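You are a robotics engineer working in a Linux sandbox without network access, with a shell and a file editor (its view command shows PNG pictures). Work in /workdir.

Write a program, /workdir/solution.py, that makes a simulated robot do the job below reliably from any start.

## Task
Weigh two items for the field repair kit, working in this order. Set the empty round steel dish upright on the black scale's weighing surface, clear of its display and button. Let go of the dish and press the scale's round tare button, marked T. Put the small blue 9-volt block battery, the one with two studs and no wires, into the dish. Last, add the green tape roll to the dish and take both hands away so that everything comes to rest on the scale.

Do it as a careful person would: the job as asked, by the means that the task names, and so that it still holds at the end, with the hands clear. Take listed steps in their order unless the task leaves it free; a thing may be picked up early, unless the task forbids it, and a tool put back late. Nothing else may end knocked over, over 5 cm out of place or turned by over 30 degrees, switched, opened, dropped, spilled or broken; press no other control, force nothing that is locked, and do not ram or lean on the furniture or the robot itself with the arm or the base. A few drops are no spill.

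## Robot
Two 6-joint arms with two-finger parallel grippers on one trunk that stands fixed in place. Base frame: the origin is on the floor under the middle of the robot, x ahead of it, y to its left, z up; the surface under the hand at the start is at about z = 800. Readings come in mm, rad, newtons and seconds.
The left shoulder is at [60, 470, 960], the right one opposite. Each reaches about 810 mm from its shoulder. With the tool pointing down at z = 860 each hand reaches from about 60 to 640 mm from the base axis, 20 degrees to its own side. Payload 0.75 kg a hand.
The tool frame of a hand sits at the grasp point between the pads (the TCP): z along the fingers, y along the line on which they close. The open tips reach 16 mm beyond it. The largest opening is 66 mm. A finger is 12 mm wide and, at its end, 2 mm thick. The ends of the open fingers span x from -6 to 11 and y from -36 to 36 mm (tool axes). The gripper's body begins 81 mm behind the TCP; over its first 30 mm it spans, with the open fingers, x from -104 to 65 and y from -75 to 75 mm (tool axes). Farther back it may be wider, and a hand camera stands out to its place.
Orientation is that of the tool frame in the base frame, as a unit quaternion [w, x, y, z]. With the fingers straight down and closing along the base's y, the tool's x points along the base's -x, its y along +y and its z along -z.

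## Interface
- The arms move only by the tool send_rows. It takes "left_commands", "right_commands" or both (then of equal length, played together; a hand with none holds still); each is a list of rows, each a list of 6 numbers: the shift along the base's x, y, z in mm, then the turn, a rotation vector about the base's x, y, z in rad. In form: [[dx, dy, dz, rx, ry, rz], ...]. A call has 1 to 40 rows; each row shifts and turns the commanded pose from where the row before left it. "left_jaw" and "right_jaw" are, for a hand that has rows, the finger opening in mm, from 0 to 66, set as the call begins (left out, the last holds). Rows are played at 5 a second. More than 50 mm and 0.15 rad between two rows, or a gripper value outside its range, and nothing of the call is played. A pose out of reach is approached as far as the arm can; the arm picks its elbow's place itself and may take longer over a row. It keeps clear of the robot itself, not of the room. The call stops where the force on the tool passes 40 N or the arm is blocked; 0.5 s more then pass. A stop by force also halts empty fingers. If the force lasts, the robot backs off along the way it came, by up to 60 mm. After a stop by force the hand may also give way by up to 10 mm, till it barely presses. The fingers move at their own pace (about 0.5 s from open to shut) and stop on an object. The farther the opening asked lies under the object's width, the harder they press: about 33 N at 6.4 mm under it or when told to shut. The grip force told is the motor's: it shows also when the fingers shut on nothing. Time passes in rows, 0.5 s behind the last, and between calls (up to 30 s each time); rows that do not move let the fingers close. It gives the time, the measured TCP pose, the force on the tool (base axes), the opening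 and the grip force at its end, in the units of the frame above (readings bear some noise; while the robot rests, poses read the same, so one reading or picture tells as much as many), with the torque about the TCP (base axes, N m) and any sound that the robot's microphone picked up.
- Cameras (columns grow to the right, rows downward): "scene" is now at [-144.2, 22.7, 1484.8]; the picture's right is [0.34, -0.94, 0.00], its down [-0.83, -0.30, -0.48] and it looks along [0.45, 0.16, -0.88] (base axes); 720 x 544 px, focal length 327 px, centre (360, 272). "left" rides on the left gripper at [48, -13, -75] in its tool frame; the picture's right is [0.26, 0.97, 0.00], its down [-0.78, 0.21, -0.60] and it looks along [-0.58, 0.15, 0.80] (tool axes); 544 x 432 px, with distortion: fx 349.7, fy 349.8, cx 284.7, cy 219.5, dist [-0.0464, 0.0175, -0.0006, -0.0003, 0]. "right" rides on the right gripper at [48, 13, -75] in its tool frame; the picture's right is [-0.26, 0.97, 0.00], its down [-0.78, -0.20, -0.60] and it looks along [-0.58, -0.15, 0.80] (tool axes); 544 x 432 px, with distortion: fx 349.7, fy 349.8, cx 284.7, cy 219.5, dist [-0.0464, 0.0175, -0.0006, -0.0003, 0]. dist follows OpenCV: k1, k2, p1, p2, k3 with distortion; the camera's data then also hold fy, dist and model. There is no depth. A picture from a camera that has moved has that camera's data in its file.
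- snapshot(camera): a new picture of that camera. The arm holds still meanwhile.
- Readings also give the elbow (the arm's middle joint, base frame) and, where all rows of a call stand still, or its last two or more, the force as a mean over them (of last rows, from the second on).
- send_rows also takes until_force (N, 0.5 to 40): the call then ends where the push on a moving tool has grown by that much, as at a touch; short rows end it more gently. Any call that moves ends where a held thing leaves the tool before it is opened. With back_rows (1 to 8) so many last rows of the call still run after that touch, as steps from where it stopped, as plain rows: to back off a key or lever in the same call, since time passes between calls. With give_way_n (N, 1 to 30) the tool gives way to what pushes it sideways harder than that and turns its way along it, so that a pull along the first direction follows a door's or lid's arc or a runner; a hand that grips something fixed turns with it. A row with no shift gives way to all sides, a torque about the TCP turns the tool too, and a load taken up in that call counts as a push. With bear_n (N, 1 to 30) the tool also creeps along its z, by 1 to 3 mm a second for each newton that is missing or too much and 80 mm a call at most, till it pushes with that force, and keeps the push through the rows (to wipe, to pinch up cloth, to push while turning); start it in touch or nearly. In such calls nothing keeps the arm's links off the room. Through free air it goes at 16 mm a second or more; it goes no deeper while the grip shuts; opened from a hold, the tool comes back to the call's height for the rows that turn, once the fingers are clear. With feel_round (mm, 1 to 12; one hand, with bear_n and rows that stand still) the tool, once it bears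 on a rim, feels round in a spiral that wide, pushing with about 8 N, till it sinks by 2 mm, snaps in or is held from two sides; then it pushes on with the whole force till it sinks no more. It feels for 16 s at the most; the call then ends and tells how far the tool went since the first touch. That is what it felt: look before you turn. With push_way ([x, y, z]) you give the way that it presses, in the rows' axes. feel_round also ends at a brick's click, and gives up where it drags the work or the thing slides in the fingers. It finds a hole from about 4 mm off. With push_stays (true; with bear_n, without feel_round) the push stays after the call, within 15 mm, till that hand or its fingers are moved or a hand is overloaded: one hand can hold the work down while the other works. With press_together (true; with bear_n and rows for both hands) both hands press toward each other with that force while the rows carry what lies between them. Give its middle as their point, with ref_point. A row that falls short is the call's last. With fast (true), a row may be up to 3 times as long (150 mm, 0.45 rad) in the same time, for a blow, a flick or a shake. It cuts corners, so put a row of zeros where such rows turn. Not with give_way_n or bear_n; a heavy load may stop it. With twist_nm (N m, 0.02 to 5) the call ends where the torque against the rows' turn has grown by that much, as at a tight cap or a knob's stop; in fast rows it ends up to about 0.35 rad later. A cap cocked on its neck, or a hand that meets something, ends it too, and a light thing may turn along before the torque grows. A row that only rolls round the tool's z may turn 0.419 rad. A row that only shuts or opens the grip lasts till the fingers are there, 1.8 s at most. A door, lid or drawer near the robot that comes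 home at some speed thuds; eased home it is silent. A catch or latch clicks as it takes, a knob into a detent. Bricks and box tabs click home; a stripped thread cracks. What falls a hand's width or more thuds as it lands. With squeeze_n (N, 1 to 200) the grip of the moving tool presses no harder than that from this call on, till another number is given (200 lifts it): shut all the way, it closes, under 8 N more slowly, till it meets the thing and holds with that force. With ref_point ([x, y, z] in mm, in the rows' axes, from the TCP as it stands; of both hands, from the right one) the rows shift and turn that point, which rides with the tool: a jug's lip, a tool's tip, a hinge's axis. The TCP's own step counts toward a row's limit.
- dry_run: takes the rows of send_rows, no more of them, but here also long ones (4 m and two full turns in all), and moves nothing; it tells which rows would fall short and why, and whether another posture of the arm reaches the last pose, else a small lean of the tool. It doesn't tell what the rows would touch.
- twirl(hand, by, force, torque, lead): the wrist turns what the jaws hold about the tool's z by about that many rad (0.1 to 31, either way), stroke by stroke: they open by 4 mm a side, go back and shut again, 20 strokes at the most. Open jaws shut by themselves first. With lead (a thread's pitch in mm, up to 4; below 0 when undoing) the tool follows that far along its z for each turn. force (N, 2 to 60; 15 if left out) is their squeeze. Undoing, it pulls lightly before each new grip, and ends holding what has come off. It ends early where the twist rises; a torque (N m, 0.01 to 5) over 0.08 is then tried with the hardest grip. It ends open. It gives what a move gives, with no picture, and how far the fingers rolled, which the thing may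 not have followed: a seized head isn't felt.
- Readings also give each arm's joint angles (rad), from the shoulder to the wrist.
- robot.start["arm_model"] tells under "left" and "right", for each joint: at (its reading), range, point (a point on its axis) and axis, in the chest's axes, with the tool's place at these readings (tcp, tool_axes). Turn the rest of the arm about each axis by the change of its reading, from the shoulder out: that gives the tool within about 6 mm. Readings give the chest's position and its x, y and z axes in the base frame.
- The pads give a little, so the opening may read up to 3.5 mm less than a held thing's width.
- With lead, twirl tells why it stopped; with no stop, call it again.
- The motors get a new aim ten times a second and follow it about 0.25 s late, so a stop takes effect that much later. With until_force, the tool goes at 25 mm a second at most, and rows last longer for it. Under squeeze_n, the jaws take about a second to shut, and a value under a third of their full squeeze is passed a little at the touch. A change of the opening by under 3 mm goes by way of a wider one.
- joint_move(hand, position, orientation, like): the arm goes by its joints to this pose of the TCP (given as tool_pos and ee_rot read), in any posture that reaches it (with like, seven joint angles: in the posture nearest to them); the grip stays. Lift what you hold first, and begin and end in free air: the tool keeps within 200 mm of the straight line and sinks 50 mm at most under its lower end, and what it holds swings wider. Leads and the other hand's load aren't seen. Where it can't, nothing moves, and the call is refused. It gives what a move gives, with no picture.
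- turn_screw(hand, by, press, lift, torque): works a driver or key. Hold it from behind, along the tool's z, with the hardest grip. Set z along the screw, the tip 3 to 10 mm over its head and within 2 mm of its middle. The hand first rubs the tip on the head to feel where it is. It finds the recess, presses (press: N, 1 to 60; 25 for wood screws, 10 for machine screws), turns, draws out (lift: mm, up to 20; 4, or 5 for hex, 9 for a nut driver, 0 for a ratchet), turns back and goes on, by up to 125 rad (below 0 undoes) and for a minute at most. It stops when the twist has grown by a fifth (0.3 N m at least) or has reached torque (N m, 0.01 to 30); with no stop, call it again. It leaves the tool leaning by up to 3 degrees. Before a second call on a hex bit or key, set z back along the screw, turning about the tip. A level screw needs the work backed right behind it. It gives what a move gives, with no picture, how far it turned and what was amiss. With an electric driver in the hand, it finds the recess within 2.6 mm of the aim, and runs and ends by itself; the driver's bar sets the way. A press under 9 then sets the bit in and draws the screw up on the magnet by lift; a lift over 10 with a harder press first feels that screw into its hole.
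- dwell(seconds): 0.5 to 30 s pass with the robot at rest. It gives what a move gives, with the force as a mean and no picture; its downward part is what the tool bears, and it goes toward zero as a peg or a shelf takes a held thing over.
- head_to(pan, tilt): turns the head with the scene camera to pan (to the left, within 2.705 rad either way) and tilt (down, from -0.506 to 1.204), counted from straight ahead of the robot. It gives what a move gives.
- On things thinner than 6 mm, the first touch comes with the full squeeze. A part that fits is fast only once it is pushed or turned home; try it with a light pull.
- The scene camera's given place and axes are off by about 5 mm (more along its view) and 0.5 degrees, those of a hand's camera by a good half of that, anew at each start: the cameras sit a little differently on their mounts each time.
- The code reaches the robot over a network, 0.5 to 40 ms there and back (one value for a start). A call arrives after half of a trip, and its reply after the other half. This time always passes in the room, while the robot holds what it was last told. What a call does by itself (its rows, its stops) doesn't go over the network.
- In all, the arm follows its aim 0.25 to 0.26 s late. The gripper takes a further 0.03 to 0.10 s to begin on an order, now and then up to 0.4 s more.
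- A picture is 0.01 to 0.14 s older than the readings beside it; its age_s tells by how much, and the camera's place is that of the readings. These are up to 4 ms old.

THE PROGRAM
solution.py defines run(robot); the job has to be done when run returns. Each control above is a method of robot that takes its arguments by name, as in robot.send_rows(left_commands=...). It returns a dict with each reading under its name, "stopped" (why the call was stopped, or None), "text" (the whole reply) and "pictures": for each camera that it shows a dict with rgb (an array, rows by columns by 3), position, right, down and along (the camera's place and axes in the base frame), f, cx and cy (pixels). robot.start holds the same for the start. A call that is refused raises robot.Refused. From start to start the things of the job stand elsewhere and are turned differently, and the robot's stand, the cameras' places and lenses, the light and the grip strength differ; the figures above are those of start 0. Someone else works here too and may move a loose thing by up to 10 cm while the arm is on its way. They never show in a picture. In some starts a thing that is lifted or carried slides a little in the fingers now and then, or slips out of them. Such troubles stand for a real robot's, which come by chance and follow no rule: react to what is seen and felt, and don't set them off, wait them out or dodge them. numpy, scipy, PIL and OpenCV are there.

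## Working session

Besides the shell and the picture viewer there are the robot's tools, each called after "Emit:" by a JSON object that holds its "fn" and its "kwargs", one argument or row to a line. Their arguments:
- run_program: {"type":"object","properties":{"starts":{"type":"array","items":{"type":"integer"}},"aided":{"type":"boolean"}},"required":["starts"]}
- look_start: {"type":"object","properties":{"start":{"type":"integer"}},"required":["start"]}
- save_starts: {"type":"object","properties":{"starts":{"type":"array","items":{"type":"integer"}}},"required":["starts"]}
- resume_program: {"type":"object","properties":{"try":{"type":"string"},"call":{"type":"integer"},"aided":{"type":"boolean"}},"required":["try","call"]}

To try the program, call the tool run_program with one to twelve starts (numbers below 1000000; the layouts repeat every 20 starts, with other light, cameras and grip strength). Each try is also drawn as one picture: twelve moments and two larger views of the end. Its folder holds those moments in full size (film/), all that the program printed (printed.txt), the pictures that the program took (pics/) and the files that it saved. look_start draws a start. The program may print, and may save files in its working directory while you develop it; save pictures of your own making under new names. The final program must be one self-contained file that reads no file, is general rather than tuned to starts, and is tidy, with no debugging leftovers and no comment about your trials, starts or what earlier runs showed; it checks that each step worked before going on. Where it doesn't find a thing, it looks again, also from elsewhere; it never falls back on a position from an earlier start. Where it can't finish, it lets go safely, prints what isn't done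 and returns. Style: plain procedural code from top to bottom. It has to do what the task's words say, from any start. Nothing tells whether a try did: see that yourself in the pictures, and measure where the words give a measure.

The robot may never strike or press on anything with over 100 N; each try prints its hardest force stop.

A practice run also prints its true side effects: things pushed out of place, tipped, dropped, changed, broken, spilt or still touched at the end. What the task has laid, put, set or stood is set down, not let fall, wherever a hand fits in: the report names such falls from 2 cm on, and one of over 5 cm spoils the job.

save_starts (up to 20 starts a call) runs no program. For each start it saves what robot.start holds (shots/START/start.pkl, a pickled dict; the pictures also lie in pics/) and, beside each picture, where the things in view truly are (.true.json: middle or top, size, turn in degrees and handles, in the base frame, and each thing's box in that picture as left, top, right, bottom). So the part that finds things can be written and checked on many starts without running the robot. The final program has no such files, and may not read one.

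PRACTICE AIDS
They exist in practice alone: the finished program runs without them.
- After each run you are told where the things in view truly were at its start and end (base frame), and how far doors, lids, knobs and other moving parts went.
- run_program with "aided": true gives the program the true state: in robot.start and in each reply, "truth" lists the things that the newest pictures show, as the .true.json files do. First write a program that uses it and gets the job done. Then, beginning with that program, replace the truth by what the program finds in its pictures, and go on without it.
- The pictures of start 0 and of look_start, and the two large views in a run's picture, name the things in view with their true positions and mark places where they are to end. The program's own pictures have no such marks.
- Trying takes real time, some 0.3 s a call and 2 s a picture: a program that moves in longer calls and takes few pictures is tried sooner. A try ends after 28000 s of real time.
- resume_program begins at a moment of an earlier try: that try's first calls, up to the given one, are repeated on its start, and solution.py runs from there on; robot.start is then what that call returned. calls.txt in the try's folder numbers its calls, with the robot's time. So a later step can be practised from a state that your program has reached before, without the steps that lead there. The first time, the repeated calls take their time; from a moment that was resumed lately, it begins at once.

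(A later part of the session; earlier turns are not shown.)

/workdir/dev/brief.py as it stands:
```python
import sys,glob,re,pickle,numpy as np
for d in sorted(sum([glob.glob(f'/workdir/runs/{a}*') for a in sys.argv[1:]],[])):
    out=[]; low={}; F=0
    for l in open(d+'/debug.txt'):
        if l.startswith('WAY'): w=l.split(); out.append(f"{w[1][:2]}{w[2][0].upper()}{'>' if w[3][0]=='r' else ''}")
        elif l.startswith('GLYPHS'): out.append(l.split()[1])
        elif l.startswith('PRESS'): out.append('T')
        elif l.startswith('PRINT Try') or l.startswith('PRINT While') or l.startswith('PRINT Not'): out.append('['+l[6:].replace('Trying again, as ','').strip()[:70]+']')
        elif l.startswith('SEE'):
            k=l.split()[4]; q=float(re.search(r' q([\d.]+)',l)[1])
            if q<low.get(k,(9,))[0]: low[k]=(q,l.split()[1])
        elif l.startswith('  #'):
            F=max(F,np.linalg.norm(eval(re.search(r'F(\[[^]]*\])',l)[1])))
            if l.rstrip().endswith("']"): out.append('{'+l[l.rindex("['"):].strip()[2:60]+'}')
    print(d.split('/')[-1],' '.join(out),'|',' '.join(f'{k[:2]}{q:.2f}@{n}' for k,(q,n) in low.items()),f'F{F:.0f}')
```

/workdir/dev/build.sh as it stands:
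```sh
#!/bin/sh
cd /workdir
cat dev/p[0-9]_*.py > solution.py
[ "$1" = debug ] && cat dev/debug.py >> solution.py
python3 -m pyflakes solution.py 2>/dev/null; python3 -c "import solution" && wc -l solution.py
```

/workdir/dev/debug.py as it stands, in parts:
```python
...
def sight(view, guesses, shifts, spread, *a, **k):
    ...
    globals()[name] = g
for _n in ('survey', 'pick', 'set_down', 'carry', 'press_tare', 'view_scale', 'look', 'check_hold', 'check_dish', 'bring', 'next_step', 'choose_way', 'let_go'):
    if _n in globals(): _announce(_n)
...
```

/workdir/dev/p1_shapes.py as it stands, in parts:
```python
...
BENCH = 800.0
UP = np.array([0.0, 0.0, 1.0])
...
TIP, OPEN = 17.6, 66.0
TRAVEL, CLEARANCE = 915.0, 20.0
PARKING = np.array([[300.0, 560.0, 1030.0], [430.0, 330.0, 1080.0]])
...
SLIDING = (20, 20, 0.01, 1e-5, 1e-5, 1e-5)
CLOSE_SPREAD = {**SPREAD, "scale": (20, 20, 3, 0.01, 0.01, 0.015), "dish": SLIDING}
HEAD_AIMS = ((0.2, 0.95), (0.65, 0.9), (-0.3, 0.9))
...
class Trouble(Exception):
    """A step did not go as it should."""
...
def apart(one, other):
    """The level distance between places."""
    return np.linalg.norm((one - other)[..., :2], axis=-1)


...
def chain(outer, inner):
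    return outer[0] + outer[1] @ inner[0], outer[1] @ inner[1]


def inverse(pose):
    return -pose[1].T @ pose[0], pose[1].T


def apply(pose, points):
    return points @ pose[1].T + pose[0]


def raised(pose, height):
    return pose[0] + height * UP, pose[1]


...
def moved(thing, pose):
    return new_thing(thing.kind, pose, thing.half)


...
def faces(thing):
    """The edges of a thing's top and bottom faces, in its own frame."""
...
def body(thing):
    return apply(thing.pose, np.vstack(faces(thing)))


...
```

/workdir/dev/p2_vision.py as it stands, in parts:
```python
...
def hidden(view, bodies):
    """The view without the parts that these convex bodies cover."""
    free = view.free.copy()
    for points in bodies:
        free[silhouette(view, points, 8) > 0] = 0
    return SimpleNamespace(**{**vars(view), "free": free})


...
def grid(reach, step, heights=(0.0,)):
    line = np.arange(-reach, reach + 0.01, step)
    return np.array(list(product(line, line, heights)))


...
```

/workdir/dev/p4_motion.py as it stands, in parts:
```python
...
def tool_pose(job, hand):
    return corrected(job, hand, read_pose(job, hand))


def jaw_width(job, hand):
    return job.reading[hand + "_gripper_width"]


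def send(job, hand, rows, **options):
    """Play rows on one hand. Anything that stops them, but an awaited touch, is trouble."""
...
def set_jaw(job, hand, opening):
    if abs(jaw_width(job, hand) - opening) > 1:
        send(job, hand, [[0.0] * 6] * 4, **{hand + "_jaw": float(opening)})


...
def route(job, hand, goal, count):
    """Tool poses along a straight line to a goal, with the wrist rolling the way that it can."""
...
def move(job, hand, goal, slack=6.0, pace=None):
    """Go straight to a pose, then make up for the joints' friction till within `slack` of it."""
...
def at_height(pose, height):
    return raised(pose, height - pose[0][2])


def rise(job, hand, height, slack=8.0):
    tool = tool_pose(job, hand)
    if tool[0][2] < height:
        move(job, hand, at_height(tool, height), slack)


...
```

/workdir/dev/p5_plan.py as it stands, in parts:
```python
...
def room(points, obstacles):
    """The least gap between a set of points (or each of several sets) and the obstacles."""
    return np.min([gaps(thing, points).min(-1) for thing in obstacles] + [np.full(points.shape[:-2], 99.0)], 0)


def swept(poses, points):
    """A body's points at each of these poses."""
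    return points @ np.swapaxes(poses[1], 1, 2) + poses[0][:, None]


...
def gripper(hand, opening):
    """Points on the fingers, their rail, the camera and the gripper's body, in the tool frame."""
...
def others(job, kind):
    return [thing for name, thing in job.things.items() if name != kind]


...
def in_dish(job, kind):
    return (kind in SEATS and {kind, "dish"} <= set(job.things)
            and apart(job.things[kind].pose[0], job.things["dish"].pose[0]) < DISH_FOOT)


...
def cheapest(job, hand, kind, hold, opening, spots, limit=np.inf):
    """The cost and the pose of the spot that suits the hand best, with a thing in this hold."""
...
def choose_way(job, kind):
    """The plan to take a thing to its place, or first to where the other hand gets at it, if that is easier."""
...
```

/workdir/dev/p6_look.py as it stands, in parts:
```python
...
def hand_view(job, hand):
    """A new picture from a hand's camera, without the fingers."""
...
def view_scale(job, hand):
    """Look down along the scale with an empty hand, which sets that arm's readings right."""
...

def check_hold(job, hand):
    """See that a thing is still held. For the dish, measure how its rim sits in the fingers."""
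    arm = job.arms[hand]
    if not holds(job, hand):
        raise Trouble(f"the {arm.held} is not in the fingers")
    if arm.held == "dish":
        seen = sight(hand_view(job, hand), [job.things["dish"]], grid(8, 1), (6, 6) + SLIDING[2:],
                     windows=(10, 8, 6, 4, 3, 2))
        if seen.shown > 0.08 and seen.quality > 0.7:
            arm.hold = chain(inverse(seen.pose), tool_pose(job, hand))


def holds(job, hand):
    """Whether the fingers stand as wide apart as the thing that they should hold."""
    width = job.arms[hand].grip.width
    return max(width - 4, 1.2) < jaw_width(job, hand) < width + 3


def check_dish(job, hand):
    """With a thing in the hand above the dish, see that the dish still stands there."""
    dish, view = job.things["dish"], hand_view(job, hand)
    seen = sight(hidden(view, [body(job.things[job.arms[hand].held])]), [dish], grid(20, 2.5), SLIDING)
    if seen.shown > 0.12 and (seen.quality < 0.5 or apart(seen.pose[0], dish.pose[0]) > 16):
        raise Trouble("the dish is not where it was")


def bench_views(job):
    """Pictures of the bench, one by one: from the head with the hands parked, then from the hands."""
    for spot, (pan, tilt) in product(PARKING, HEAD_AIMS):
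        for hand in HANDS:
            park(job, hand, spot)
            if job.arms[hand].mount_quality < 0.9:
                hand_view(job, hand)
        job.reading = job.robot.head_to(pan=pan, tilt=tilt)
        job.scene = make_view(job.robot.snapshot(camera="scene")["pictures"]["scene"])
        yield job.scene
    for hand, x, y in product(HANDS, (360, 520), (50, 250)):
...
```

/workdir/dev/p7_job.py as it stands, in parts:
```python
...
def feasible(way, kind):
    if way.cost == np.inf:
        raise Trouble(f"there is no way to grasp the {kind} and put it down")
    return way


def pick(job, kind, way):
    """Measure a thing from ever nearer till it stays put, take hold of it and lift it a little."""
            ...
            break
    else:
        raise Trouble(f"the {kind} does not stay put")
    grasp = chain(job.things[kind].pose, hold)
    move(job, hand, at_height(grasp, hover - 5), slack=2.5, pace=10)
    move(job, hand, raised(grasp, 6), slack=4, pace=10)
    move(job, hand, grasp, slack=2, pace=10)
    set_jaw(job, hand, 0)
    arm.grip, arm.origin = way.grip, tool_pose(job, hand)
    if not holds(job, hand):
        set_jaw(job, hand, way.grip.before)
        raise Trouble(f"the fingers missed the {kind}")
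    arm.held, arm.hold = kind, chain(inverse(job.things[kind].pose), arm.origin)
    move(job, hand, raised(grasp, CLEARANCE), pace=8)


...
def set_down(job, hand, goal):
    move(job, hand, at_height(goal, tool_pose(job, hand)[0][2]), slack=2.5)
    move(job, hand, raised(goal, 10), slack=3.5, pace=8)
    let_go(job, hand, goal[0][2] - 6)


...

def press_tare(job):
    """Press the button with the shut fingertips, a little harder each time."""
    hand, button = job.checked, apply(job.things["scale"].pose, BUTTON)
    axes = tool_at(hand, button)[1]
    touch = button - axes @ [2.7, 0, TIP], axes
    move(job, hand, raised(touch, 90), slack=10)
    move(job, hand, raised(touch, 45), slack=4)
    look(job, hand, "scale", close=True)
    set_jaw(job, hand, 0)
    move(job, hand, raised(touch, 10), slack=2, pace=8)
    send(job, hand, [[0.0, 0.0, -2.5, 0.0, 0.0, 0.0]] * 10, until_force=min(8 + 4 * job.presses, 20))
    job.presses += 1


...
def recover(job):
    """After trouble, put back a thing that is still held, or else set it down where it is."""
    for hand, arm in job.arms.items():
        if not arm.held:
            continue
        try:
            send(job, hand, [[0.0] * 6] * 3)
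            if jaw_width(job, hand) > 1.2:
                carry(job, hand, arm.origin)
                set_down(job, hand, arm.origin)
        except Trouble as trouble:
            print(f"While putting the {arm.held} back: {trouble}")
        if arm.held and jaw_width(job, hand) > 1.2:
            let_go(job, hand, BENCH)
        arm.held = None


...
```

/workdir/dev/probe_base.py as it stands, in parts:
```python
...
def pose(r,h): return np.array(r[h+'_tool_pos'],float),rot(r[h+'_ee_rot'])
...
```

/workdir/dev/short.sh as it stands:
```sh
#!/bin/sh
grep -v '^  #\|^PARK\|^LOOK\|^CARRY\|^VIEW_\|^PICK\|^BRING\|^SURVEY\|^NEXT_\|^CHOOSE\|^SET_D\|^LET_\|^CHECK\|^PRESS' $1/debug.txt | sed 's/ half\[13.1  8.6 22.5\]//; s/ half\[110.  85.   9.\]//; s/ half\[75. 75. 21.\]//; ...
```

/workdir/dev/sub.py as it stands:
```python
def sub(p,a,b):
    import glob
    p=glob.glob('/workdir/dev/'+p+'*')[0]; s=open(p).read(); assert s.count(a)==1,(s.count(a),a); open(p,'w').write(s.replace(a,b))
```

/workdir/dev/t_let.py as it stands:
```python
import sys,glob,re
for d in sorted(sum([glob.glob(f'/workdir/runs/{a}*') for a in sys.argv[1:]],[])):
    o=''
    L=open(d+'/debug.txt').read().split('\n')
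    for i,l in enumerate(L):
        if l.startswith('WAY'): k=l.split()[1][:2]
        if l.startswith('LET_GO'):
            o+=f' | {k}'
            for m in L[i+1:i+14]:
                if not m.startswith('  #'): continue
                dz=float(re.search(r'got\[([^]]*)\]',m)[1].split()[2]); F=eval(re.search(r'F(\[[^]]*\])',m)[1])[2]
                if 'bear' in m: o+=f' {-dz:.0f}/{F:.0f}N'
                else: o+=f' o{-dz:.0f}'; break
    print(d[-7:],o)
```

View /tmp/a.png

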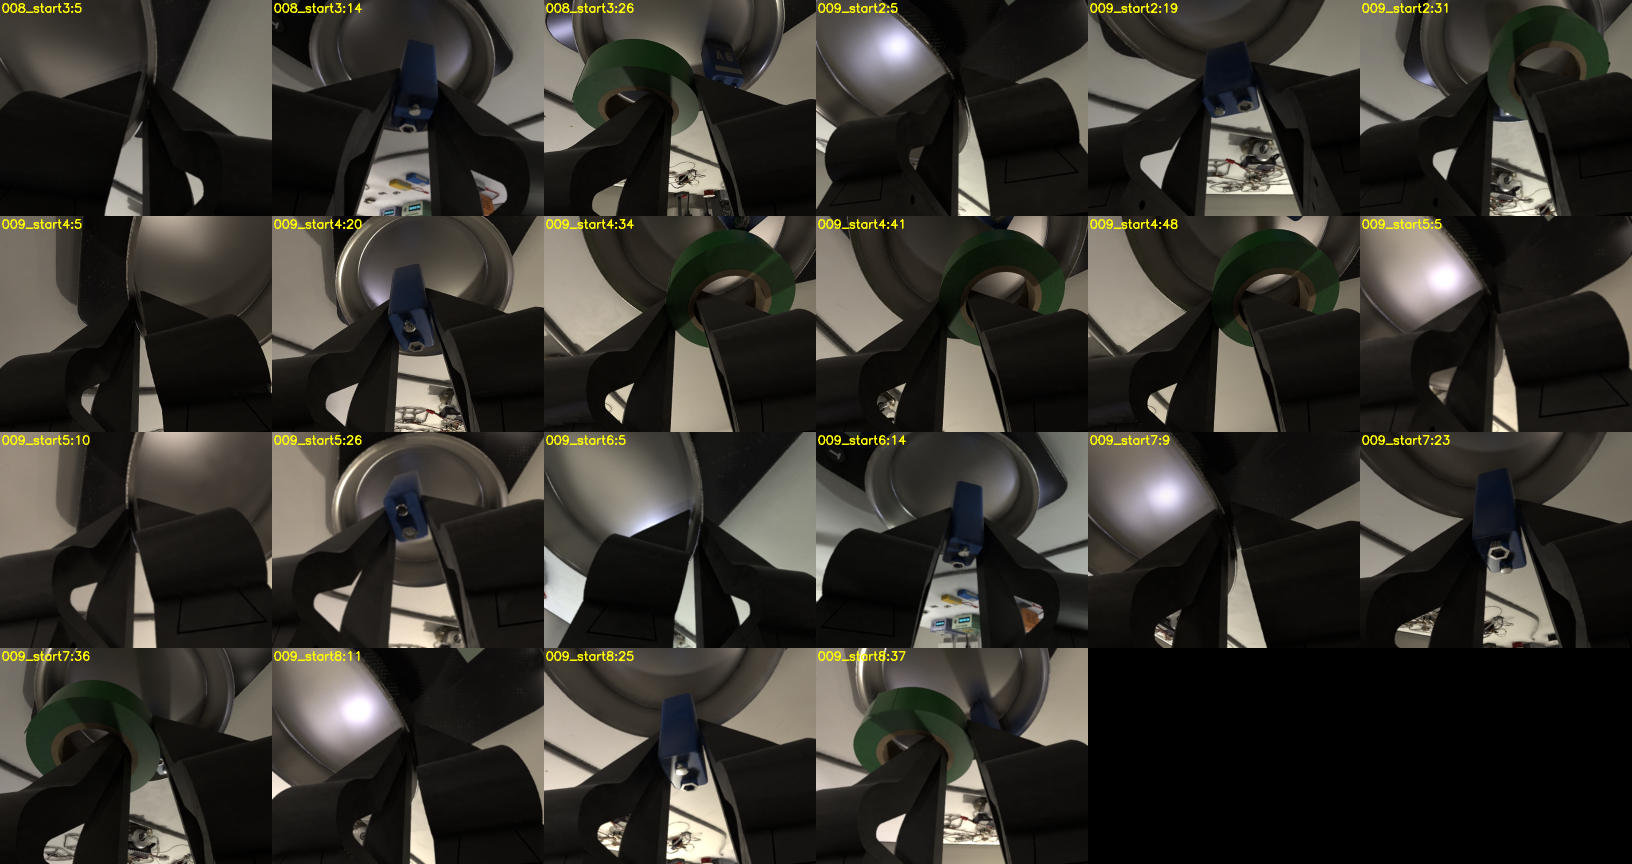

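```bash
cd /workdir; cat > /tmp/e.py <<'E'
exec(open('dev/sub.py').read())
sub('p1_','TRAVEL, CLEARANCE = 915.0, 20.0','TRAVEL, CLEARANCE = 915.0, 22.0')
sub('p1_','''CLOSE_SPREAD = {''','''HELD_SPREAD = (3, 3, 6, 0.03, 0.03, 0.03)
CLOSE_SPREAD = {''')
sub('p6_','''def check_hold(job, hand):
    """See that a thing is still held. For the dish, measure how its rim sits in the fingers."""
    arm = job.arms[hand]
    if not holds(job, hand):
        raise Trouble(f"the {arm.held} is not in the fingers")
    if arm.held == "dish":
        seen = sight(hand_view(job, hand), [job.things["dish"]], grid(8, 1), (6, 6) + SLIDING[2:],
                     windows=(10, 8, 6, 4, 3, 2))
        if seen.shown > 0.08 and seen.quality > 0.7:
            arm.hold = chain(inverse(seen.pose), tool_pose(job, hand))


def holds(job, hand):
    """Whether the fingers stand as wide apart as the thing that they should hold."""
    width = job.arms[hand].grip.width
    return max(width - 4, 1.2) < jaw_width(job, hand) < width + 3


def check_dish(job, hand):
    """With a thing in the hand above the dish, see that the dish still stands there."""
    dish, view = job.things["dish"], hand_view(job, hand)
    seen = sight(hidden(view, [body(job.things[job.arms[hand].held])]), [dish], grid(20, 2.5), SLIDING)
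''','''def holds(job, hand):
    """Whether the fingers stand as wide apart as the thing that they should hold."""
    width = job.arms[hand].grip.width
    return max(width - 4, 1.2) < jaw_width(job, hand) < width + 3


def check_hold(job, hand):
    """See that a thing is still held, and how far it has slid down in the fingers."""
    arm = job.arms[hand]
    if not holds(job, hand):
        raise Trouble(f"the {arm.held} is not in the fingers")
    thing, view = job.things[arm.held], hand_view(job, hand)
    seen = sight(view, [thing], grid(3, 1.5, range(-21, 4, 3)), HELD_SPREAD, windows=(10, 8, 6, 4, 3, 3))
    if seen.shown > 0.08 and seen.quality > 0.55 and seen.pose[0][2] < thing.pose[0][2] - 5:
        job.things[arm.held] = moved(thing, (seen.pose[0], thing.pose[1]))
        arm.hold = chain(inverse(job.things[arm.held].pose), tool_pose(job, hand))
    return hidden(view, [body(job.things[arm.held])])


def check_dish(job, view):
    """With a thing in the hand above the dish, see that the dish still stands there."""
    dish = job.things["dish"]
    seen = sight(view, [dish], grid(20, 2.5), SLIDING)
''')
s=open('dev/p7_job.py').read()
a=s.index('    arm.grip, arm.origin = way.grip'); b=s.index('def press_tare')
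s=s[:a]+'''    arm.grip, arm.origin = way.grip, job.things[kind].pose
    if not holds(job, hand):
        set_jaw(job, hand, way.grip.before)
        raise Trouble(f"the fingers missed the {kind}")
    place, axes = tool_pose(job, hand)
    centring = axes[:, 1] * (axes[:, 1] @ (grasp[0] - place))
    arm.held, arm.hold = kind, chain(inverse(arm.origin), (place + centring, axes))
    move(job, hand, raised(grasp, CLEARANCE), pace=8)


def clear_height(job, hand, path):
    """The least height of the tool at which the hand and its load clear all things along a path."""
    arm, thing = job.arms[hand], job.things[job.arms[hand].held]
    points = np.vstack([apply(inverse(arm.hold), np.vstack(faces(thing))), gripper(hand, jaw_width(job, hand))])
    cloud = swept((path[0] * [1, 1, 0], path[1]), points).reshape(-1, 3)
    clearance = CLEARANCE + 0.08 * thing.half[0]
    height = BENCH + clearance - cloud[:, 2].min()
    while room(cloud + height * UP, others(job, thing.kind)) < clearance:
        height += 2
    return height


def carry(job, hand, spot):
    """Bring a held thing to above a spot, just high enough to clear what lies on the way."""
    places, axes = route(job, hand, chain(spot, job.arms[hand].hold), 24)
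    height = places[0, 2]
    for leg in [slice(0, 13), slice(12, 25)] if apart(places[0], places[-1]) > 260 else [slice(0, 25)]:
        path = places[leg], axes[leg]
        rise(job, hand, clear_height(job, hand, path), slack=5)
        check_hold(job, hand)
        height = max(height, clear_height(job, hand, path))
        rise(job, hand, height, slack=5)
        move(job, hand, at_height((path[0][-1], path[1][-1]), height), slack=5)


def let_go(job, hand):
    """Lower a held thing till it rests, and open the fingers."""
    arm = job.arms[hand]
    for _ in range(12):
        height = tool_pose(job, hand)[0][2]
        send(job, hand, [[0.0] * 6] * 8, bear_n=3, push_way=[0, 0, -1])
        if tool_pose(job, hand)[0][2] > height - 2:
            break
    arm.held = None
    set_jaw(job, hand, arm.grip.after)
    rise(job, hand, TRAVEL)


def put(job, hand, spot):
    """Carry a held thing to a spot and set it down there."""
    arm = job.arms[hand]
    carry(job, hand, spot)
    view = check_hold(job, hand)
    if in_dish(job, arm.held):
        check_dish(job, view)
    goal = chain(spot, arm.hold)
    move(job, hand, at_height(goal, tool_pose(job, hand)[0][2]), slack=2.5)
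    move(job, hand, raised(goal, 10), slack=3.5, pace=8)
    let_go(job, hand)


def bring(job, kind):
    """Take a thing to its place, or to a place on the way from which the other hand goes on."""
    way = feasible(choose_way(job, kind), kind)
    hand, arm = way.hand, job.arms[way.hand]
    if job.checked != hand:
        view_scale(job, hand)
    pick(job, kind, way)
    job.unloaded = False
    cost, spot = cheapest(job, hand, kind, arm.hold, arm.grip.after, way.find_spots(job, kind))
    if cost == np.inf:
        raise Trouble(f"there is no room for the {kind}")
    put(job, hand, spot)


'''+s[b:]
s=s.replace('''                carry(job, hand, arm.origin)
                set_down(job, hand, arm.origin)
''','''                put(job, hand, arm.origin)
''').replace('let_go(job, hand, BENCH)','let_go(job, hand)')
open('dev/p7_job.py','w').write(s)
E
python3 /tmp/e.py; sed -i "s/'set_down', 'carry'/'put', 'carry'/" dev/debug.py; sed -i 's/\\|^SET_D/\\|^PUT/' dev/short.sh; dev/build.sh debug
```

```text
1187 solution.py
```

Emit:
{"fn": "run_program", "kwargs": {
  "starts": [5,6,9,10,11,12],
  "aided": true
}}

```text
start 5: the program ran to its end; ended at 417 s after 270 calls; force stops 0; side effects: none; picture: runs/010_start5/film.png
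truly, at the start (base frame, mm): parts dish middle [351.0, 44.0, 821.0], turned -15.0 degrees; parts scale pan top [398.0, -150.0, 818.0], turned -90.0 degrees; parts scale tare button middle [294.0, -205.0, 819.0], slid to -0.0 (shut 0.0, open 2.0); block battery middle [354.0, 343.0, 824.0], turned 56.0 degrees; insulating tape middle [435.0, 253.0, 809.0], turned -72.0 degrees; parts scale middle [380.0, -150.0, 809.0], turned -90.0 degrees; red battery plug middle [658.0, -59.0, 846.0], turned 162.0 degrees; black pack lead middle [674.0, -2.0, 851.0]; red pack lead middle [675.0, -2.0, 852.0]; purple battery pack middle [669.0, 5.0, 843.0], turned -88.0 degrees; black sleeved pack cable middle [654.0, 38.0, 834.0]; LED strip offcut middle [644.0, 38.0, 804.0]; axle carrier middle [676.0, 7.0, 823.0], turned -89.0 degrees; red balance lead middle [671.0, 50.0, 845.0]; sleeved voltage regulator middle [695.0, 5.0, 840.0], turned -90.0 degrees; clear balance plug middle [666.0, 76.0, 848.0], turned -151.0 degrees
truly, at the end (base frame, mm): parts dish middle [395.0, -149.0, 839.0], turned 11.0 degrees; parts scale pan top [398.0, -150.0, 818.0], turned -90.0 degrees; parts scale tare button middle [294.0, -205.0, 819.0], slid to -0.0 (shut 0.0, open 2.0); block battery middle [354.0, -166.0, 856.0], turned 31.0 degrees; insulating tape middle [404.0, -128.0, 841.0], turned 179.0 degrees; bare spare frame middle [585.0, -604.0, 801.0], turned -70.0 degrees; flux brush middle [579.0, 600.0, 805.0], turned -10.0 degrees; purple pasted board middle [565.0, 715.0, 806.0], turned -98.0 degrees; bare spare frame middle [584.0, -730.0, 801.0], turned -20.0 degrees; blue heat-proof board middle [575.0, 780.0, 802.0], turned -90.0 degrees; yellow spare pack middle [670.0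, -465.0, 808.0], turned 0.0 degrees; green power board middle [575.0, 820.0, 809.0], turned -84.0 degrees
truly, parts that move: parts scale tare button slides from 0 (shut) to 2 (open) mm: -0 at the start, -0 to 2 on the way, -0 at the end
Trying again, as the dish is not where it was.
Trying again, as the dish is not where it was.
END calls 270 cpu 90

start 6: the program ran to its end; ended at 298 s after 185 calls; force stops 0; side effects: none; picture: runs/010_start6/film.png
truly, at the start (base frame, mm): parts dish middle [428.0, 184.0, 821.0], turned 93.0 degrees; parts scale pan top [448.0, -50.0, 818.0], turned -90.0 degrees; parts scale tare button middle [344.0, -105.0, 819.0], slid to -0.0 (shut 0.0, open 2.0); block battery middle [314.0, 186.0, 824.0], turned -1.0 degrees; insulating tape middle [488.0, 409.0, 809.0], turned -59.0 degrees; parts scale middle [430.0, -50.0, 809.0], turned -90.0 degrees; red battery plug middle [708.0, 41.0, 846.0], turned 162.0 degrees; black pack lead middle [724.0, 97.0, 851.0]; red pack lead middle [725.0, 97.0, 852.0]; purple battery pack middle [719.0, 104.0, 843.0], turned -88.0 degrees; LED strip offcut middle [694.0, 138.0, 804.0]; axle carrier middle [726.0, 107.0, 823.0], turned -89.0 degrees; clear balance plug middle [716.0, 176.0, 848.0], turned -151.0 degrees; sleeved voltage regulator middle [745.0, 105.0, 840.0], turned -90.0 degrees
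truly, at the end (base frame, mm): parts dish middle [447.0, -46.0, 839.0], turned 142.0 degrees; parts scale pan top [448.0, -50.0, 818.0], turned -90.0 degrees; parts scale tare button middle [344.0, -105.0, 819.0], slid to -0.0 (shut 0.0, open 2.0); block battery middle [427.0, -14.0, 856.0], turned -61.0 degrees; insulating tape middle [447.0, -70.0, 841.0], turned -103.0 degrees; bare spare frame middle [635.0, -504.0, 801.0], turned -70.0 degrees; bare spare frame middle [634.0, -630.0, 801.0], turned -20.0 degrees; flux brush middle [630.0, 700.0, 805.0], turned -10.0 degrees
truly, parts that move: parts scale tare button slides from 0 (shut) to 2 (open) mm: -0 at the start, -0 to 1.4 on the way, -0 at the end
Trying again, as the dish is not where it was.
END calls 185 cpu 66

start 9: the program ran to its end; ended at 282 s after 166 calls; force stops 0; side effects: none; picture: runs/010_start9/film.png
truly, at the start (base frame, mm): parts dish middle [439.0, 149.0, 821.0], turned 104.0 degrees; parts scale pan top [398.0, -50.0, 818.0], turned -90.0 degrees; parts scale tare button middle [294.0, -105.0, 819.0], slid to -0.0 (shut 0.0, open 2.0); block battery middle [395.0, 275.0, 824.0], turned 41.0 degrees; insulating tape middle [375.0, 373.0, 809.0], turned -128.0 degrees; parts scale middle [380.0, -50.0, 809.0], turned -90.0 degrees; red battery plug middle [658.0, 41.0, 846.0], turned 162.0 degrees; black pack lead middle [674.0, 97.0, 851.0]; red pack lead middle [675.0, 97.0, 852.0]; purple battery pack middle [669.0, 104.0, 843.0], turned -88.0 degrees; clear balance plug middle [666.0, 176.0, 848.0], turned -151.0 degrees; axle carrier middle [676.0, 107.0, 823.0], turned -89.0 degrees; LED strip offcut middle [644.0, 138.0, 804.0];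 sleeved voltage regulator middle [695.0, 105.0, 840.0], turned -90.0 degrees; black shrink sleeve middle [645.0, 580.0, 802.0], turned 10.0 degrees; red encoder power wire middle [738.0, 353.0, 814.0]
truly, at the end (base frame, mm): parts dish middle [391.0, -47.0, 839.0], turned 131.0 degrees; parts scale pan top [398.0, -50.0, 818.0], turned -90.0 degrees; parts scale tare button middle [294.0, -105.0, 819.0], slid to -0.0 (shut 0.0, open 2.0); block battery middle [371.0, -14.0, 856.0], turned -60.0 degrees; insulating tape middle [386.0, -71.0, 841.0], turned -170.0 degrees; bare spare frame middle [585.0, -504.0, 801.0], turned -70.0 degrees; bare spare frame middle [584.0, -630.0, 801.0], turned -20.0 degrees; flux brush middle [580.0, 700.0, 805.0], turned -10.0 degrees
truly, parts that move: parts scale tare button slides from 0 (shut) to 2 (open) mm: -0 at the start, -0 to 2 on the way, -0 at the end
Trying again, as the tape is not where it was.
END calls 166 cpu 69

start 10: the program ran to its end; ended at 339 s after 199 calls; force stops 0; side effects: none; picture: runs/010_start10/film.png
truly, at the start (base frame, mm): parts dish middle [333.0, 110.0, 821.0], turned -22.0 degrees; parts scale pan top [398.0, -100.0, 818.0], turned -90.0 degrees; parts scale tare button middle [294.0, -155.0, 819.0], slid to -0.0 (shut 0.0, open 2.0); block battery middle [352.0, 301.0, 824.0], turned 126.0 degrees; insulating tape middle [346.0, 380.0, 809.0], turned -153.0 degrees; parts scale middle [380.0, -100.0, 809.0], turned -90.0 degrees; clear balance plug middle [666.0, 126.0, 848.0], turned -151.0 degrees; red battery plug middle [658.0, -9.0, 846.0], turned 162.0 degrees; black sleeved pack cable middle [654.0, 88.0, 834.0]; red balance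 lead middle [671.0, 100.0, 845.0]; black pack lead middle [674.0, 48.0, 851.0]; purple battery pack middle [669.0, 55.0, 843.0], turned -88.0 degrees; red pack lead middle [675.0, 48.0, 852.0]
truly, at the end (base frame, mm): parts dish middle [406.0, -99.0, 839.0], turned 4.0 degrees; parts scale pan top [398.0, -100.0, 818.0], turned -90.0 degrees; block battery middle [437.0, -77.0, 856.0], turned 30.0 degrees; insulating tape middle [385.0, -97.0, 841.0], turned -180.0 degrees; bare spare frame middle [585.0, -554.0, 801.0], turned -70.0 degrees; bare spare frame middle [584.0, -680.0, 801.0], turned -20.0 degrees; flux brush middle [579.0, 650.0, 805.0], turned -10.0 degrees; purple pasted board middle [565.0, 765.0, 806.0], turned -98.0 degrees
truly, parts that move: parts scale tare button slides from 0 (shut) to 2 (open) mm: -0 at the start, -0 to 2 on the way, -0 at the end
END calls 199 cpu 79

start 11: the program ran to its end; ended at 327 s after 208 calls; force stops 0; side effects: none; picture: runs/010_start11/film.png
truly, at the start (base frame, mm): parts dish middle [334.0, 128.0, 821.0], turned -78.0 degrees; parts scale pan top [398.0, -100.0, 818.0], turned -90.0 degrees; parts scale tare button middle [294.0, -155.0, 819.0], slid to -0.0 (shut 0.0, open 2.0); block battery middle [361.0, 296.0, 824.0], turned 140.0 degrees; insulating tape middle [465.0, 388.0, 809.0], turned 101.0 degrees; parts scale middle [380.0, -100.0, 809.0], turned -90.0 degrees; red battery plug middle [658.0, -9.0, 846.0], turned 162.0 degrees; black pack lead middle [674.0, 48.0, 851.0]; red pack lead middle [675.0, 48.0, 852.0]; purple battery pack middle [669.0, 55.0, 843.0], turned -88.0 degrees; black sleeved pack cable middle [654.0, 88.0, 834.0]; LED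 strip offcut middle [644.0, 88.0, 804.0]; axle carrier middle [676.0, 57.0, 823.0], turned -89.0 degrees; red balance lead middle [671.0, 100.0, 845.0]; clear balance plug middle [666.0, 126.0, 848.0], turned -151.0 degrees; sleeved voltage regulator middle [695.0, 55.0, 840.0], turned -90.0 degrees
truly, at the end (base frame, mm): parts dish middle [398.0, -100.0, 839.0], turned -172.0 degrees; parts scale pan top [398.0, -100.0, 818.0], turned -90.0 degrees; parts scale tare button middle [294.0, -155.0, 819.0], slid to -0.0 (shut 0.0, open 2.0); block battery middle [419.0, -65.0, 856.0], turned 150.0 degrees; insulating tape middle [380.0, -100.0, 841.0], turned 73.0 degrees; bare spare frame middle [585.0, -554.0, 801.0], turned -70.0 degrees; bare spare frame middle [584.0, -680.0, 801.0], turned -20.0 degrees; flux brush middle [579.0, 650.0, 805.0], turned -10.0 degrees; purple pasted board middle [565.0, 765.0, 806.0], turned -98.0 degrees; yellow spare pack middle [670.0, -415.0, 808.0], turned 0.0 degrees
truly, parts that move: parts scale tare button slides from 0 (shut) to 2 (open) mm: -0 at the start, -0 to 2 on the way, -0 at the end
END calls 208 cpu 74

start 12: the program ran to its end; ended at 325 s after 203 calls; force stops 0; side effects: none; picture: runs/010_start12/film.png
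truly, at the start (base frame, mm): parts dish middle [336.0, 121.0, 821.0], turned 89.0 degrees; parts scale pan top [398.0, -100.0, 818.0], turned -90.0 degrees; parts scale tare button middle [294.0, -155.0, 819.0], slid to -0.0 (shut 0.0, open 2.0); block battery middle [325.0, 363.0, 824.0], turned 59.0 degrees; insulating tape middle [427.0, 311.0, 809.0], turned 114.0 degrees; parts scale middle [380.0, -100.0, 809.0], turned -90.0 degrees; red battery plug middle [658.0, -9.0, 846.0], turned 162.0 degrees; black sleeved pack cable middle [654.0, 87.0, 834.0]; black pack lead middle [674.0, 47.0, 851.0]; purple battery pack middle [669.0, 54.0, 843.0], turned -88.0 degrees; red pack lead middle [675.0, 47.0, 852.0]; LED strip offcut middle [644.0, 88.0, 804.0]
truly, at the end (base frame, mm): parts dish middle [397.0, -102.0, 839.0], turned 133.0 degrees; parts scale pan top [398.0, -100.0, 818.0], turned -90.0 degrees; parts scale tare button middle [294.0, -155.0, 819.0], slid to -0.0 (shut 0.0, open 2.0); block battery middle [416.0, -67.0, 856.0], turned 59.0 degrees; insulating tape middle [393.0, -124.0, 841.0], turned 21.0 degrees; bare spare frame middle [585.0, -554.0, 801.0], turned -70.0 degrees; bare spare frame middle [584.0, -680.0, 801.0], turned -20.0 degrees; flux brush middle [580.0, 650.0, 805.0], turned -10.0 degrees; purple pasted board middle [565.0, 765.0, 806.0], turned -98.0 degrees
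truly, parts that move: parts scale tare button slides from 0 (shut) to 2 (open) mm: -0 at the start, -0 to 2 on the way, -0 at the end
END calls 203 cpu 73
```

```bash
cd /workdir; python3 dev/brief.py 010; python3 dev/t_let.py 010; for d in runs/010*; do echo $d; grep -A1 '^CHECK_HOLD' $d/debug.txt | grep SEE | sed 's/ half\[[^]]*\]//; s/ p\[[^]]*\]//; s/ true \[[^]]*\]//; s/  */ /g' | cut -c1-140; done
```

```text
010_start10 diR 3 T {heard: click']} 1 baL> 1 baR 2 taL> 2 taR 2 | sc0.95@24 di0.61@23 ba0.69@22 ta0.40@39 F30
010_start11 diR 3 T {heard: click']} 1 baL> 1 baR 2 taL> 2 taR 2 | sc0.97@1 di0.75@3 ba0.80@12 ta0.39@39 F33
010_start12 diR 3 T {heard: click']} 1 baL> 1 baR 2 taL> 2 taR 2 | sc0.96@27 di0.54@23 ba0.67@13 ta0.43@39 F35
010_start5 diR [the dish is not where it was.] diR 3 T {heard: click']} 1 baL> 1 baR 2 taL> 2 taR [the dish is not where it was.] 2 taR 2 | sc0.98@1 di0.15@3 ba0.58@25 ta0.41@45 F29
010_start6 diL [the dish is not where it was.] diL 3 T {heard: click']} 1 baL 2 taL> 2 taR 2 | sc0.97@12 di0.00@3 ba0.73@17 ta0.30@35 F35
010_start9 diL 3 T {heard: click']} 1 baL 2 taL [the tape is not where it was.] 2 taL 2 | sc0.99@7 di0.55@18 ba0.64@21 ta0.05@24 F29
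start10  | di 6/6N 0/6N o-0 | ba 12/12N -0/9N o0 | ba 14/12N 0/8N o1 | ta 11/11N -0/9N o0 | ta 7/11N 0/9N o-0
start11  | di 7/7N 0/6N o0 | ba 10/11N -0/9N o3 | ba 8/11N -0/8N o3 | ta 9/12N -0/6N o2 | ta 12/13N -0/13N o1
start12  | di 4/7N 0/6N o0 | ba 14/9N -0/9N o1 | ba 5/12N -0/8N o0 | ta 6/9N -0/8N o1 | ta 8/9N -0/8N o0
_start5  | di 10/5N 0/6N o2 | ba 9/5N 2/7N o-0 | ba 13/5N 3/5N 0/7N o0 | ta 7/9N 0/10N o-0 | ta 9/9N 0/9N o3 | ta 9/11N -0/9N o3
_start6  | di 7/8N 0/6N o-0 | ba 8/5N -0/9N o-0 | ta 8/11N -0/10N o-0 | ta 4/9N -0/8N o-0
_start9  | di 13/6N 0/5N o0 | ba 15/11N 0/11N o6 | ta 6/10N 0/7N o3
runs/010_start10
SEE 4 #27 right dish d[ 4. -1.6 -4.3] r[-1.3 2.7 0.8] s0.32 q0.77 v0.16 tilt 2 err[ 4.6 -0.6 -1.9]
SEE 5 #31 right dish d[ 2.4 0.6 -1.4] r[-0.7 0.7 0.3] s0.40 q0.84 v0.15 tilt 3 err[0.7 0.5 5.1]
SEE 14 #76 left battery d[-0.4 2. 3.9] r[-0.1 -0.8 -0.6] s0.41 q0.76 v0.49 tilt 1 err[0.7 1.2 1.7]
SEE 15 #79 left battery d[-0.5 2. 4.1] r[-0.2 -0.8 -0.7] s0.42 q0.77 v0.47 tilt 1 err[2.8 2. 1.5]
SEE 16 #81 left battery d[-0.7 2.4 5.2] r[-0.4 -0.8 -0.2] s0.39 q0.75 v0.47 tilt 0 err[2.7 2.5 1. ]
SEE 21 #112 right battery d[ 0.2 2.9 -5.3] r[2.1 1.4 1.1] s0.51 q0.83 v0.51 tilt 0 err[ 3.3 2.3 -6.8]
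SEE 22 #115 right battery d[ 0.8 0.4 -1.1] r[ 1.9 -0.5 0.3] s0.49 q0.69 v0.53 tilt 1 err[ 9.1 -0.5 -6.4]
SEE 30 #148 left tape d[0.6 0.9 0.4] r[-1.1 0.1 0.5] s0.32 q0.81 v0.49 tilt 0 err[-1.5 1.9 -0.3]
SEE 31 #151 left tape d[0.9 0.6 0.2] r[-0.8 0.3 1.1] s0.37 q0.89 v0.49 tilt 0 err[ 0.7 3. -0.5]
SEE 32 #153 left tape d[1. 0.2 0.3] r[-1. 0.9 0.9] s0.49 q0.94 v0.49 tilt 1 err[ 2.4 3.4 -2.2]
SEE 38 #181 right tape d[-0.5 -0.9 0.5] r[0.8 0.3 0.1] s0.23 q0.55 v0.48 tilt 1 err[6.5 0.2 0.2]
SEE 39 #184 right tape d[ -0.6 -0.8 -17.5] r[1.4 0.1 0.2] s0.26 q0.40 v0.59 tilt 1 err[ 4.4 0.6 -16.8]
runs/010_start11
SEE 4 #28 right dish d[ 0.4 0.2 -0.4] r[-0. -0.4 0.9] s0.32 q0.76 v0.12 tilt 3 err[0.2 1.9 1.3]
SEE 5 #31 right dish d[-0.9 0.4 1. ] r[ 0.7 -0.4 0.1] s0.42 q0.78 v0.13 tilt 2 err[1.9 0.4 4.3]
SEE 14 #79 left battery d[ 2.2 -1.3 -0.7] r[-0.4 0.3 0.3] s0.46 q0.91 v0.44 tilt 0 err[ 0.5 -4.9 -3.2]
SEE 15 #82 left battery d[ 2. -1.7 -0.9] r[-0.1 0.9 0.1] s0.42 q0.81 v0.44 tilt 1 err[ 0.9 -4.1 -2.3]
SEE 16 #84 left battery d[ 1.3 -1.7 -0.5] r[-0.3 0.2 0.1] s0.47 q0.85 v0.42 tilt 1 err[ 0.1 -3.4 -0.8]
SEE 21 #118 right battery d[ 1. -0.3 1.4] r[-0.1 -0.2 0.1] s0.35 q0.82 v0.51 tilt 1 err[ 1.5 -1.5 -0.8]
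SEE 22 #121 right battery d[ 0.1 -1.1 2.9] r[ 1. -0.1 0.8] s0.52 q0.80 v0.53 tilt 1 err[-1.1 -2.8 -0.7]
SEE 30 #152 left tape d[-0.5 -0.5 1.1] r[0. 0.8 0.5] s0.39 q0.73 v0.45 tilt 1 err[-1.1 -1.1 1.1]
SEE 31 #156 left tape d[-0.4 -0.2 0.9] r[0.2 0.2 0.3] s0.37 q0.79 v0.45 tilt 1 err[-1.1 -0.1 1.8]
SEE 32 #159 left tape d[-0.4 -0. 1. ] r[ 0.4 -0.4 0.3] s0.53 q0.97 v0.45 tilt 1 err[-1.9 0.7 3.3]
SEE 38 #187 right tape d[-0.1 -1.4 2.7] r[0.7 0. 0.5] s0.21 q0.50 v0.43 tilt 1 err[-1.3 -0.6 2.1]
SEE 39 #190 right tape d[ 0.4 -1.4 -15. ] r[ 1.8 -0.3 -0.1] s0.24 q0.39 v0.51 tilt 1 err[ -1.3 -2.3 -15.7]
runs/010_start12
SEE 4 #28 right dish d[ 0.8 -1.6 2.4] r[ 0. 0.4 -0.1] s0.23 q0.93 v0.10 tilt 3 err[8.4 3.4 5.3]
SEE 5 #32 right dish d[ 0.7 -0.4 -0.3] r[0.1 0.1 0.2] s0.40 q0.93 v0.11 tilt 3 err[5.1 6.9 6.3]
SEE 14 #75 left battery d[ 2.4 -1.2 -4.5] r[-0.4 -0.4 -0.4] s0.56 q0.98 v0.50 tilt 0 err[ 6.6 7.5 -5.5]
SEE 15 #78 left battery d[ 2.8 -1.9 -5.5] r[ 0.1 -0.9 0.8] s0.50 q0.93 v0.51 tilt 1 err[ 5.6 4.8 -5.8]
SEE 16 #81 left battery d[-0.2 0.3 0.5] r[ 0. -1.1 0.7] s0.58 q0.96 v0.51 tilt 1 err[ 3.4 5.4 -3.6]
SEE 21 #117 right battery d[ 1.2 0.1 -0.7] r[-0.7 -0.5 -0.2] s0.36 q0.77 v0.46 tilt 0 err[ 6.7 4.9 -2. ]
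SEE 22 #120 right battery d[ 0.4 -0.4 0.3] r[ 0.7 -0.7 0.1] s0.53 q0.83 v0.47 tilt 1 err[5.3 7.2 0.6]
SEE 30 #151 left tape d[-0.5 -0.4 0.2] r[ 0.5 0.2 -0.2] s0.37 q0.79 v0.47 tilt 0 err[ 5.2 5.3 -0.1]
SEE 31 #154 left tape d[-0.4 -0.2 0.2] r[ 0.7 -0.4 -0.1] s0.35 q0.82 v0.47 tilt 1 err[3.8 4.4 1.9]
SEE 32 #156 left tape d[-0.6 -0.1 0.2] r[ 0.8 -0.6 0.1] s0.44 q0.96 v0.46 tilt 1 err[2.4 4.4 2.6]
SEE 38 #186 right tape d[-0.5 -1.9 0.1] r[ 0.2 -1.3 0. ] s0.22 q0.60 v0.44 tilt 0 err[4.4 5.2 0.4]
SEE 39 #189 right tape d[ -2.1 -0.2 -19.2] r[ 0.3 -0. -0. ] s0.26 q0.43 v0.59 tilt 1 err[ 3.5 5.7 -18.4]
runs/010_start5
SEE 8 #44 right dish d[ 4.4 -1.5 5.9] r[-0.5 0.8 -0.4] s0.18 q0.63 v0.13 tilt 2 err[0.2 5.1 7.6]
SEE 9 #47 right dish d[ 4.5 1.7 -3. ] r[-2. 1.5 0.1] s0.31 q0.76 v0.14 tilt 1 err[ 0.3 7.2 -1.4]
SEE 18 #93 left battery d[ 2.5 -1.3 -3.5] r[-0.2 -0.5 0.2] s0.52 q0.94 v0.51 tilt 0 err[-5.6 9.7 -5.6]
SEE 19 #96 left battery d[ 2.2 -1.9 -3.6] r[-0.4 -0.4 -0.2] s0.56 q0.95 v0.51 tilt 0 err[-7. 6.7 -4.6]
SEE 20 #98 left battery d[ 1.3 -1.6 -2.3] r[-0.9 -1.1 1.1] s0.52 q0.94 v0.51 tilt 1 err[-9.5 6.6 -2.5]
SEE 25 #134 right battery d[ 4.1 -1.3 -11.4] r[ 0. -1.1 -0.1] s0.28 q0.58 v0.53 tilt 0 err[ -0.8 4.7 -13. ]
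SEE 26 #138 right battery d[-0.7 -0.2 1. ] r[ 0.7 0.1 -0.6] s0.47 q0.68 v0.53 tilt 0 err[ -0.7 5.5 -11.7]
SEE 34 #171 left tape d[ 0.1 -1.2 0.1] r[ 0.5 -0.1 0.2] s0.40 q0.83 v0.45 tilt 0 err[-7.3 9.6 -0.1]
SEE 35 #174 left tape d[-0.2 -0.9 0.4] r[ 3.4 -0.3 0.2] s0.36 q0.81 v0.44 tilt 4 err[-7.7 7.4 0.8]
SEE 36 #176 left tape d[-0.7 -0.7 0.4] r[ 3. -2.4 0.2] s0.38 q0.80 v0.44 tilt 4 err[-9.6 6.6 1.5]
SEE 42 #211 right tape d[ 0.4 -0.4 -0.8] r[0.3 0.3 0.1] s0.25 q0.62 v0.45 tilt 1 err[-5.5 5.8 -0.3]
SEE 43 #214 right tape d[ 0.1 -1. -17.3] r[ 0.9 -0.5 0.2] s0.30 q0.45 v0.53 tilt 1 err[ -4.6 4.2 -17. ]
SEE 45 #216 right tape d[ 0.1 -1. -18. ] r[ 0.6 -0.6 0.3] s0.31 q0.41 v0.52 tilt 1 err[ -3.6 5. -17.6]
SEE 46 #219 right tape d[ 0.4 -0.5 -0.7] r[ 0.1 0.4 -0.2] s0.24 q0.60 v0.45 tilt 0 err[-6.1 5.7 0.3]
SEE 52 #252 right tape d[1. 0.5 0.8] r[ 0.1 0.4 -0.1] s0.25 q0.60 v0.45 tilt 1 err[-8.5 7.3 0. ]
SEE 53 #255 right tape d[ 0.6 -0.4 1.5] r[0.8 0.9 0. ] s0.34 q0.65 v0.45 tilt 0 err[-7.2 5.5 0.4]
runs/010_start6
SEE 8 #44 left dish d[ 1.7 -1.6 -1.3] r[ 2.1 -2.1 0.1] s0.46 q0.90 v0.21 tilt 3 err[13.1 -1.8 1.5]
SEE 9 #48 left dish d[ 0.5 2.3 -0.6] r[ 1.5 -0.2 0.4] s0.52 q0.93 v0.21 tilt 1 err[14.5 3.6 0.4]
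SEE 18 #97 left battery d[ 2.7 1.5 -2.5] r[ 0.9 -0.9 0.8] s0.40 q0.74 v0.49 tilt 0 err[15.4 7.2 -4.8]
SEE 19 #100 left battery d[ 2.6 -1.4 -2.6] r[-0.3 -1.7 0.5] s0.60 q0.87 v0.49 tilt 1 err[14.7 1.4 -2.4]
SEE 27 #132 left tape d[2.1 0.4 0.1] r[-0.5 -0.7 0.3] s0.38 q0.75 v0.54 tilt 0 err[13.4 3.8 -0.5]
SEE 28 #137 left tape d[ 2.1 -0.4 0.1] r[-0.6 -0.3 0.1] s0.41 q0.78 v0.54 tilt 0 err[12.8 3.3 0.1]
SEE 29 #140 left tape d[ 1.7 -1.1 0. ] r[-0.3 0.1 0.2] s0.45 q0.83 v0.54 tilt 0 err[12.4 3.5 0.8]
SEE 35 #168 right tape d[ -3. -2.6 -18.1] r[ 1.1 -1. -0. ] s0.17 q0.30 v0.64 tilt 3 err[ 16.7 4. -18.2]
SEE 36 #171 right tape d[ -3.6 -3.4 -17.2] r[ 1.2 -0.7 0.3] s0.22 q0.39 v0.63 tilt 2 err[ 16.1 3.4 -15.9]
runs/010_start9
SEE 5 #29 left dish d[-2.5 3.3 -1.7] r[-0.9 -0.6 0. ] s0.39 q0.70 v0.16 tilt 3 err[15.7 -4.9 0.1]
SEE 6 #33 left dish d[-2.4 1.8 -5.2] r[-0.7 -0.6 -0.8] s0.40 q0.68 v0.16 tilt 2 err[17.2 -3.2 -2.5]
SEE 15 #78 left battery d[ 1.4 2. -3.9] r[-0.5 -1. -0.7] s0.50 q0.82 v0.50 tilt 0 err[ 9. 2.1 -5.6]
SEE 16 #84 left battery d[ 2.8 0.4 -4.2] r[ 0.7 -0.3 1.2] s0.38 q0.73 v0.51 tilt 0 err[11.3 0.5 -4.5]
SEE 17 #87 left battery d[ 4. -2.8 -9.4] r[-1.4 -1.3 0.8] s0.57 q0.73 v0.55 tilt 2 err[12.1 -3.2 -6.6]
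SEE 31 #143 left tape d[-2.4 1. 1.1] r[-0.7 -0.8 -0. ] s0.19 q0.53 v0.48 tilt 2 err[14.1 2.7 0.1]
SEE 32 #148 left tape d[-2. 1.5 1.1] r[-1.2 -1. -0.2] s0.31 q0.64 v0.48 tilt 2 err[12. 0.4 1.6]
SEE 33 #151 left tape d[ -3.2 2.6 -13.4] r[-3.9 0.6 0.1] s0.40 q0.50 v0.60 tilt 2 err[ 8.9 1.8 -12.1]
```

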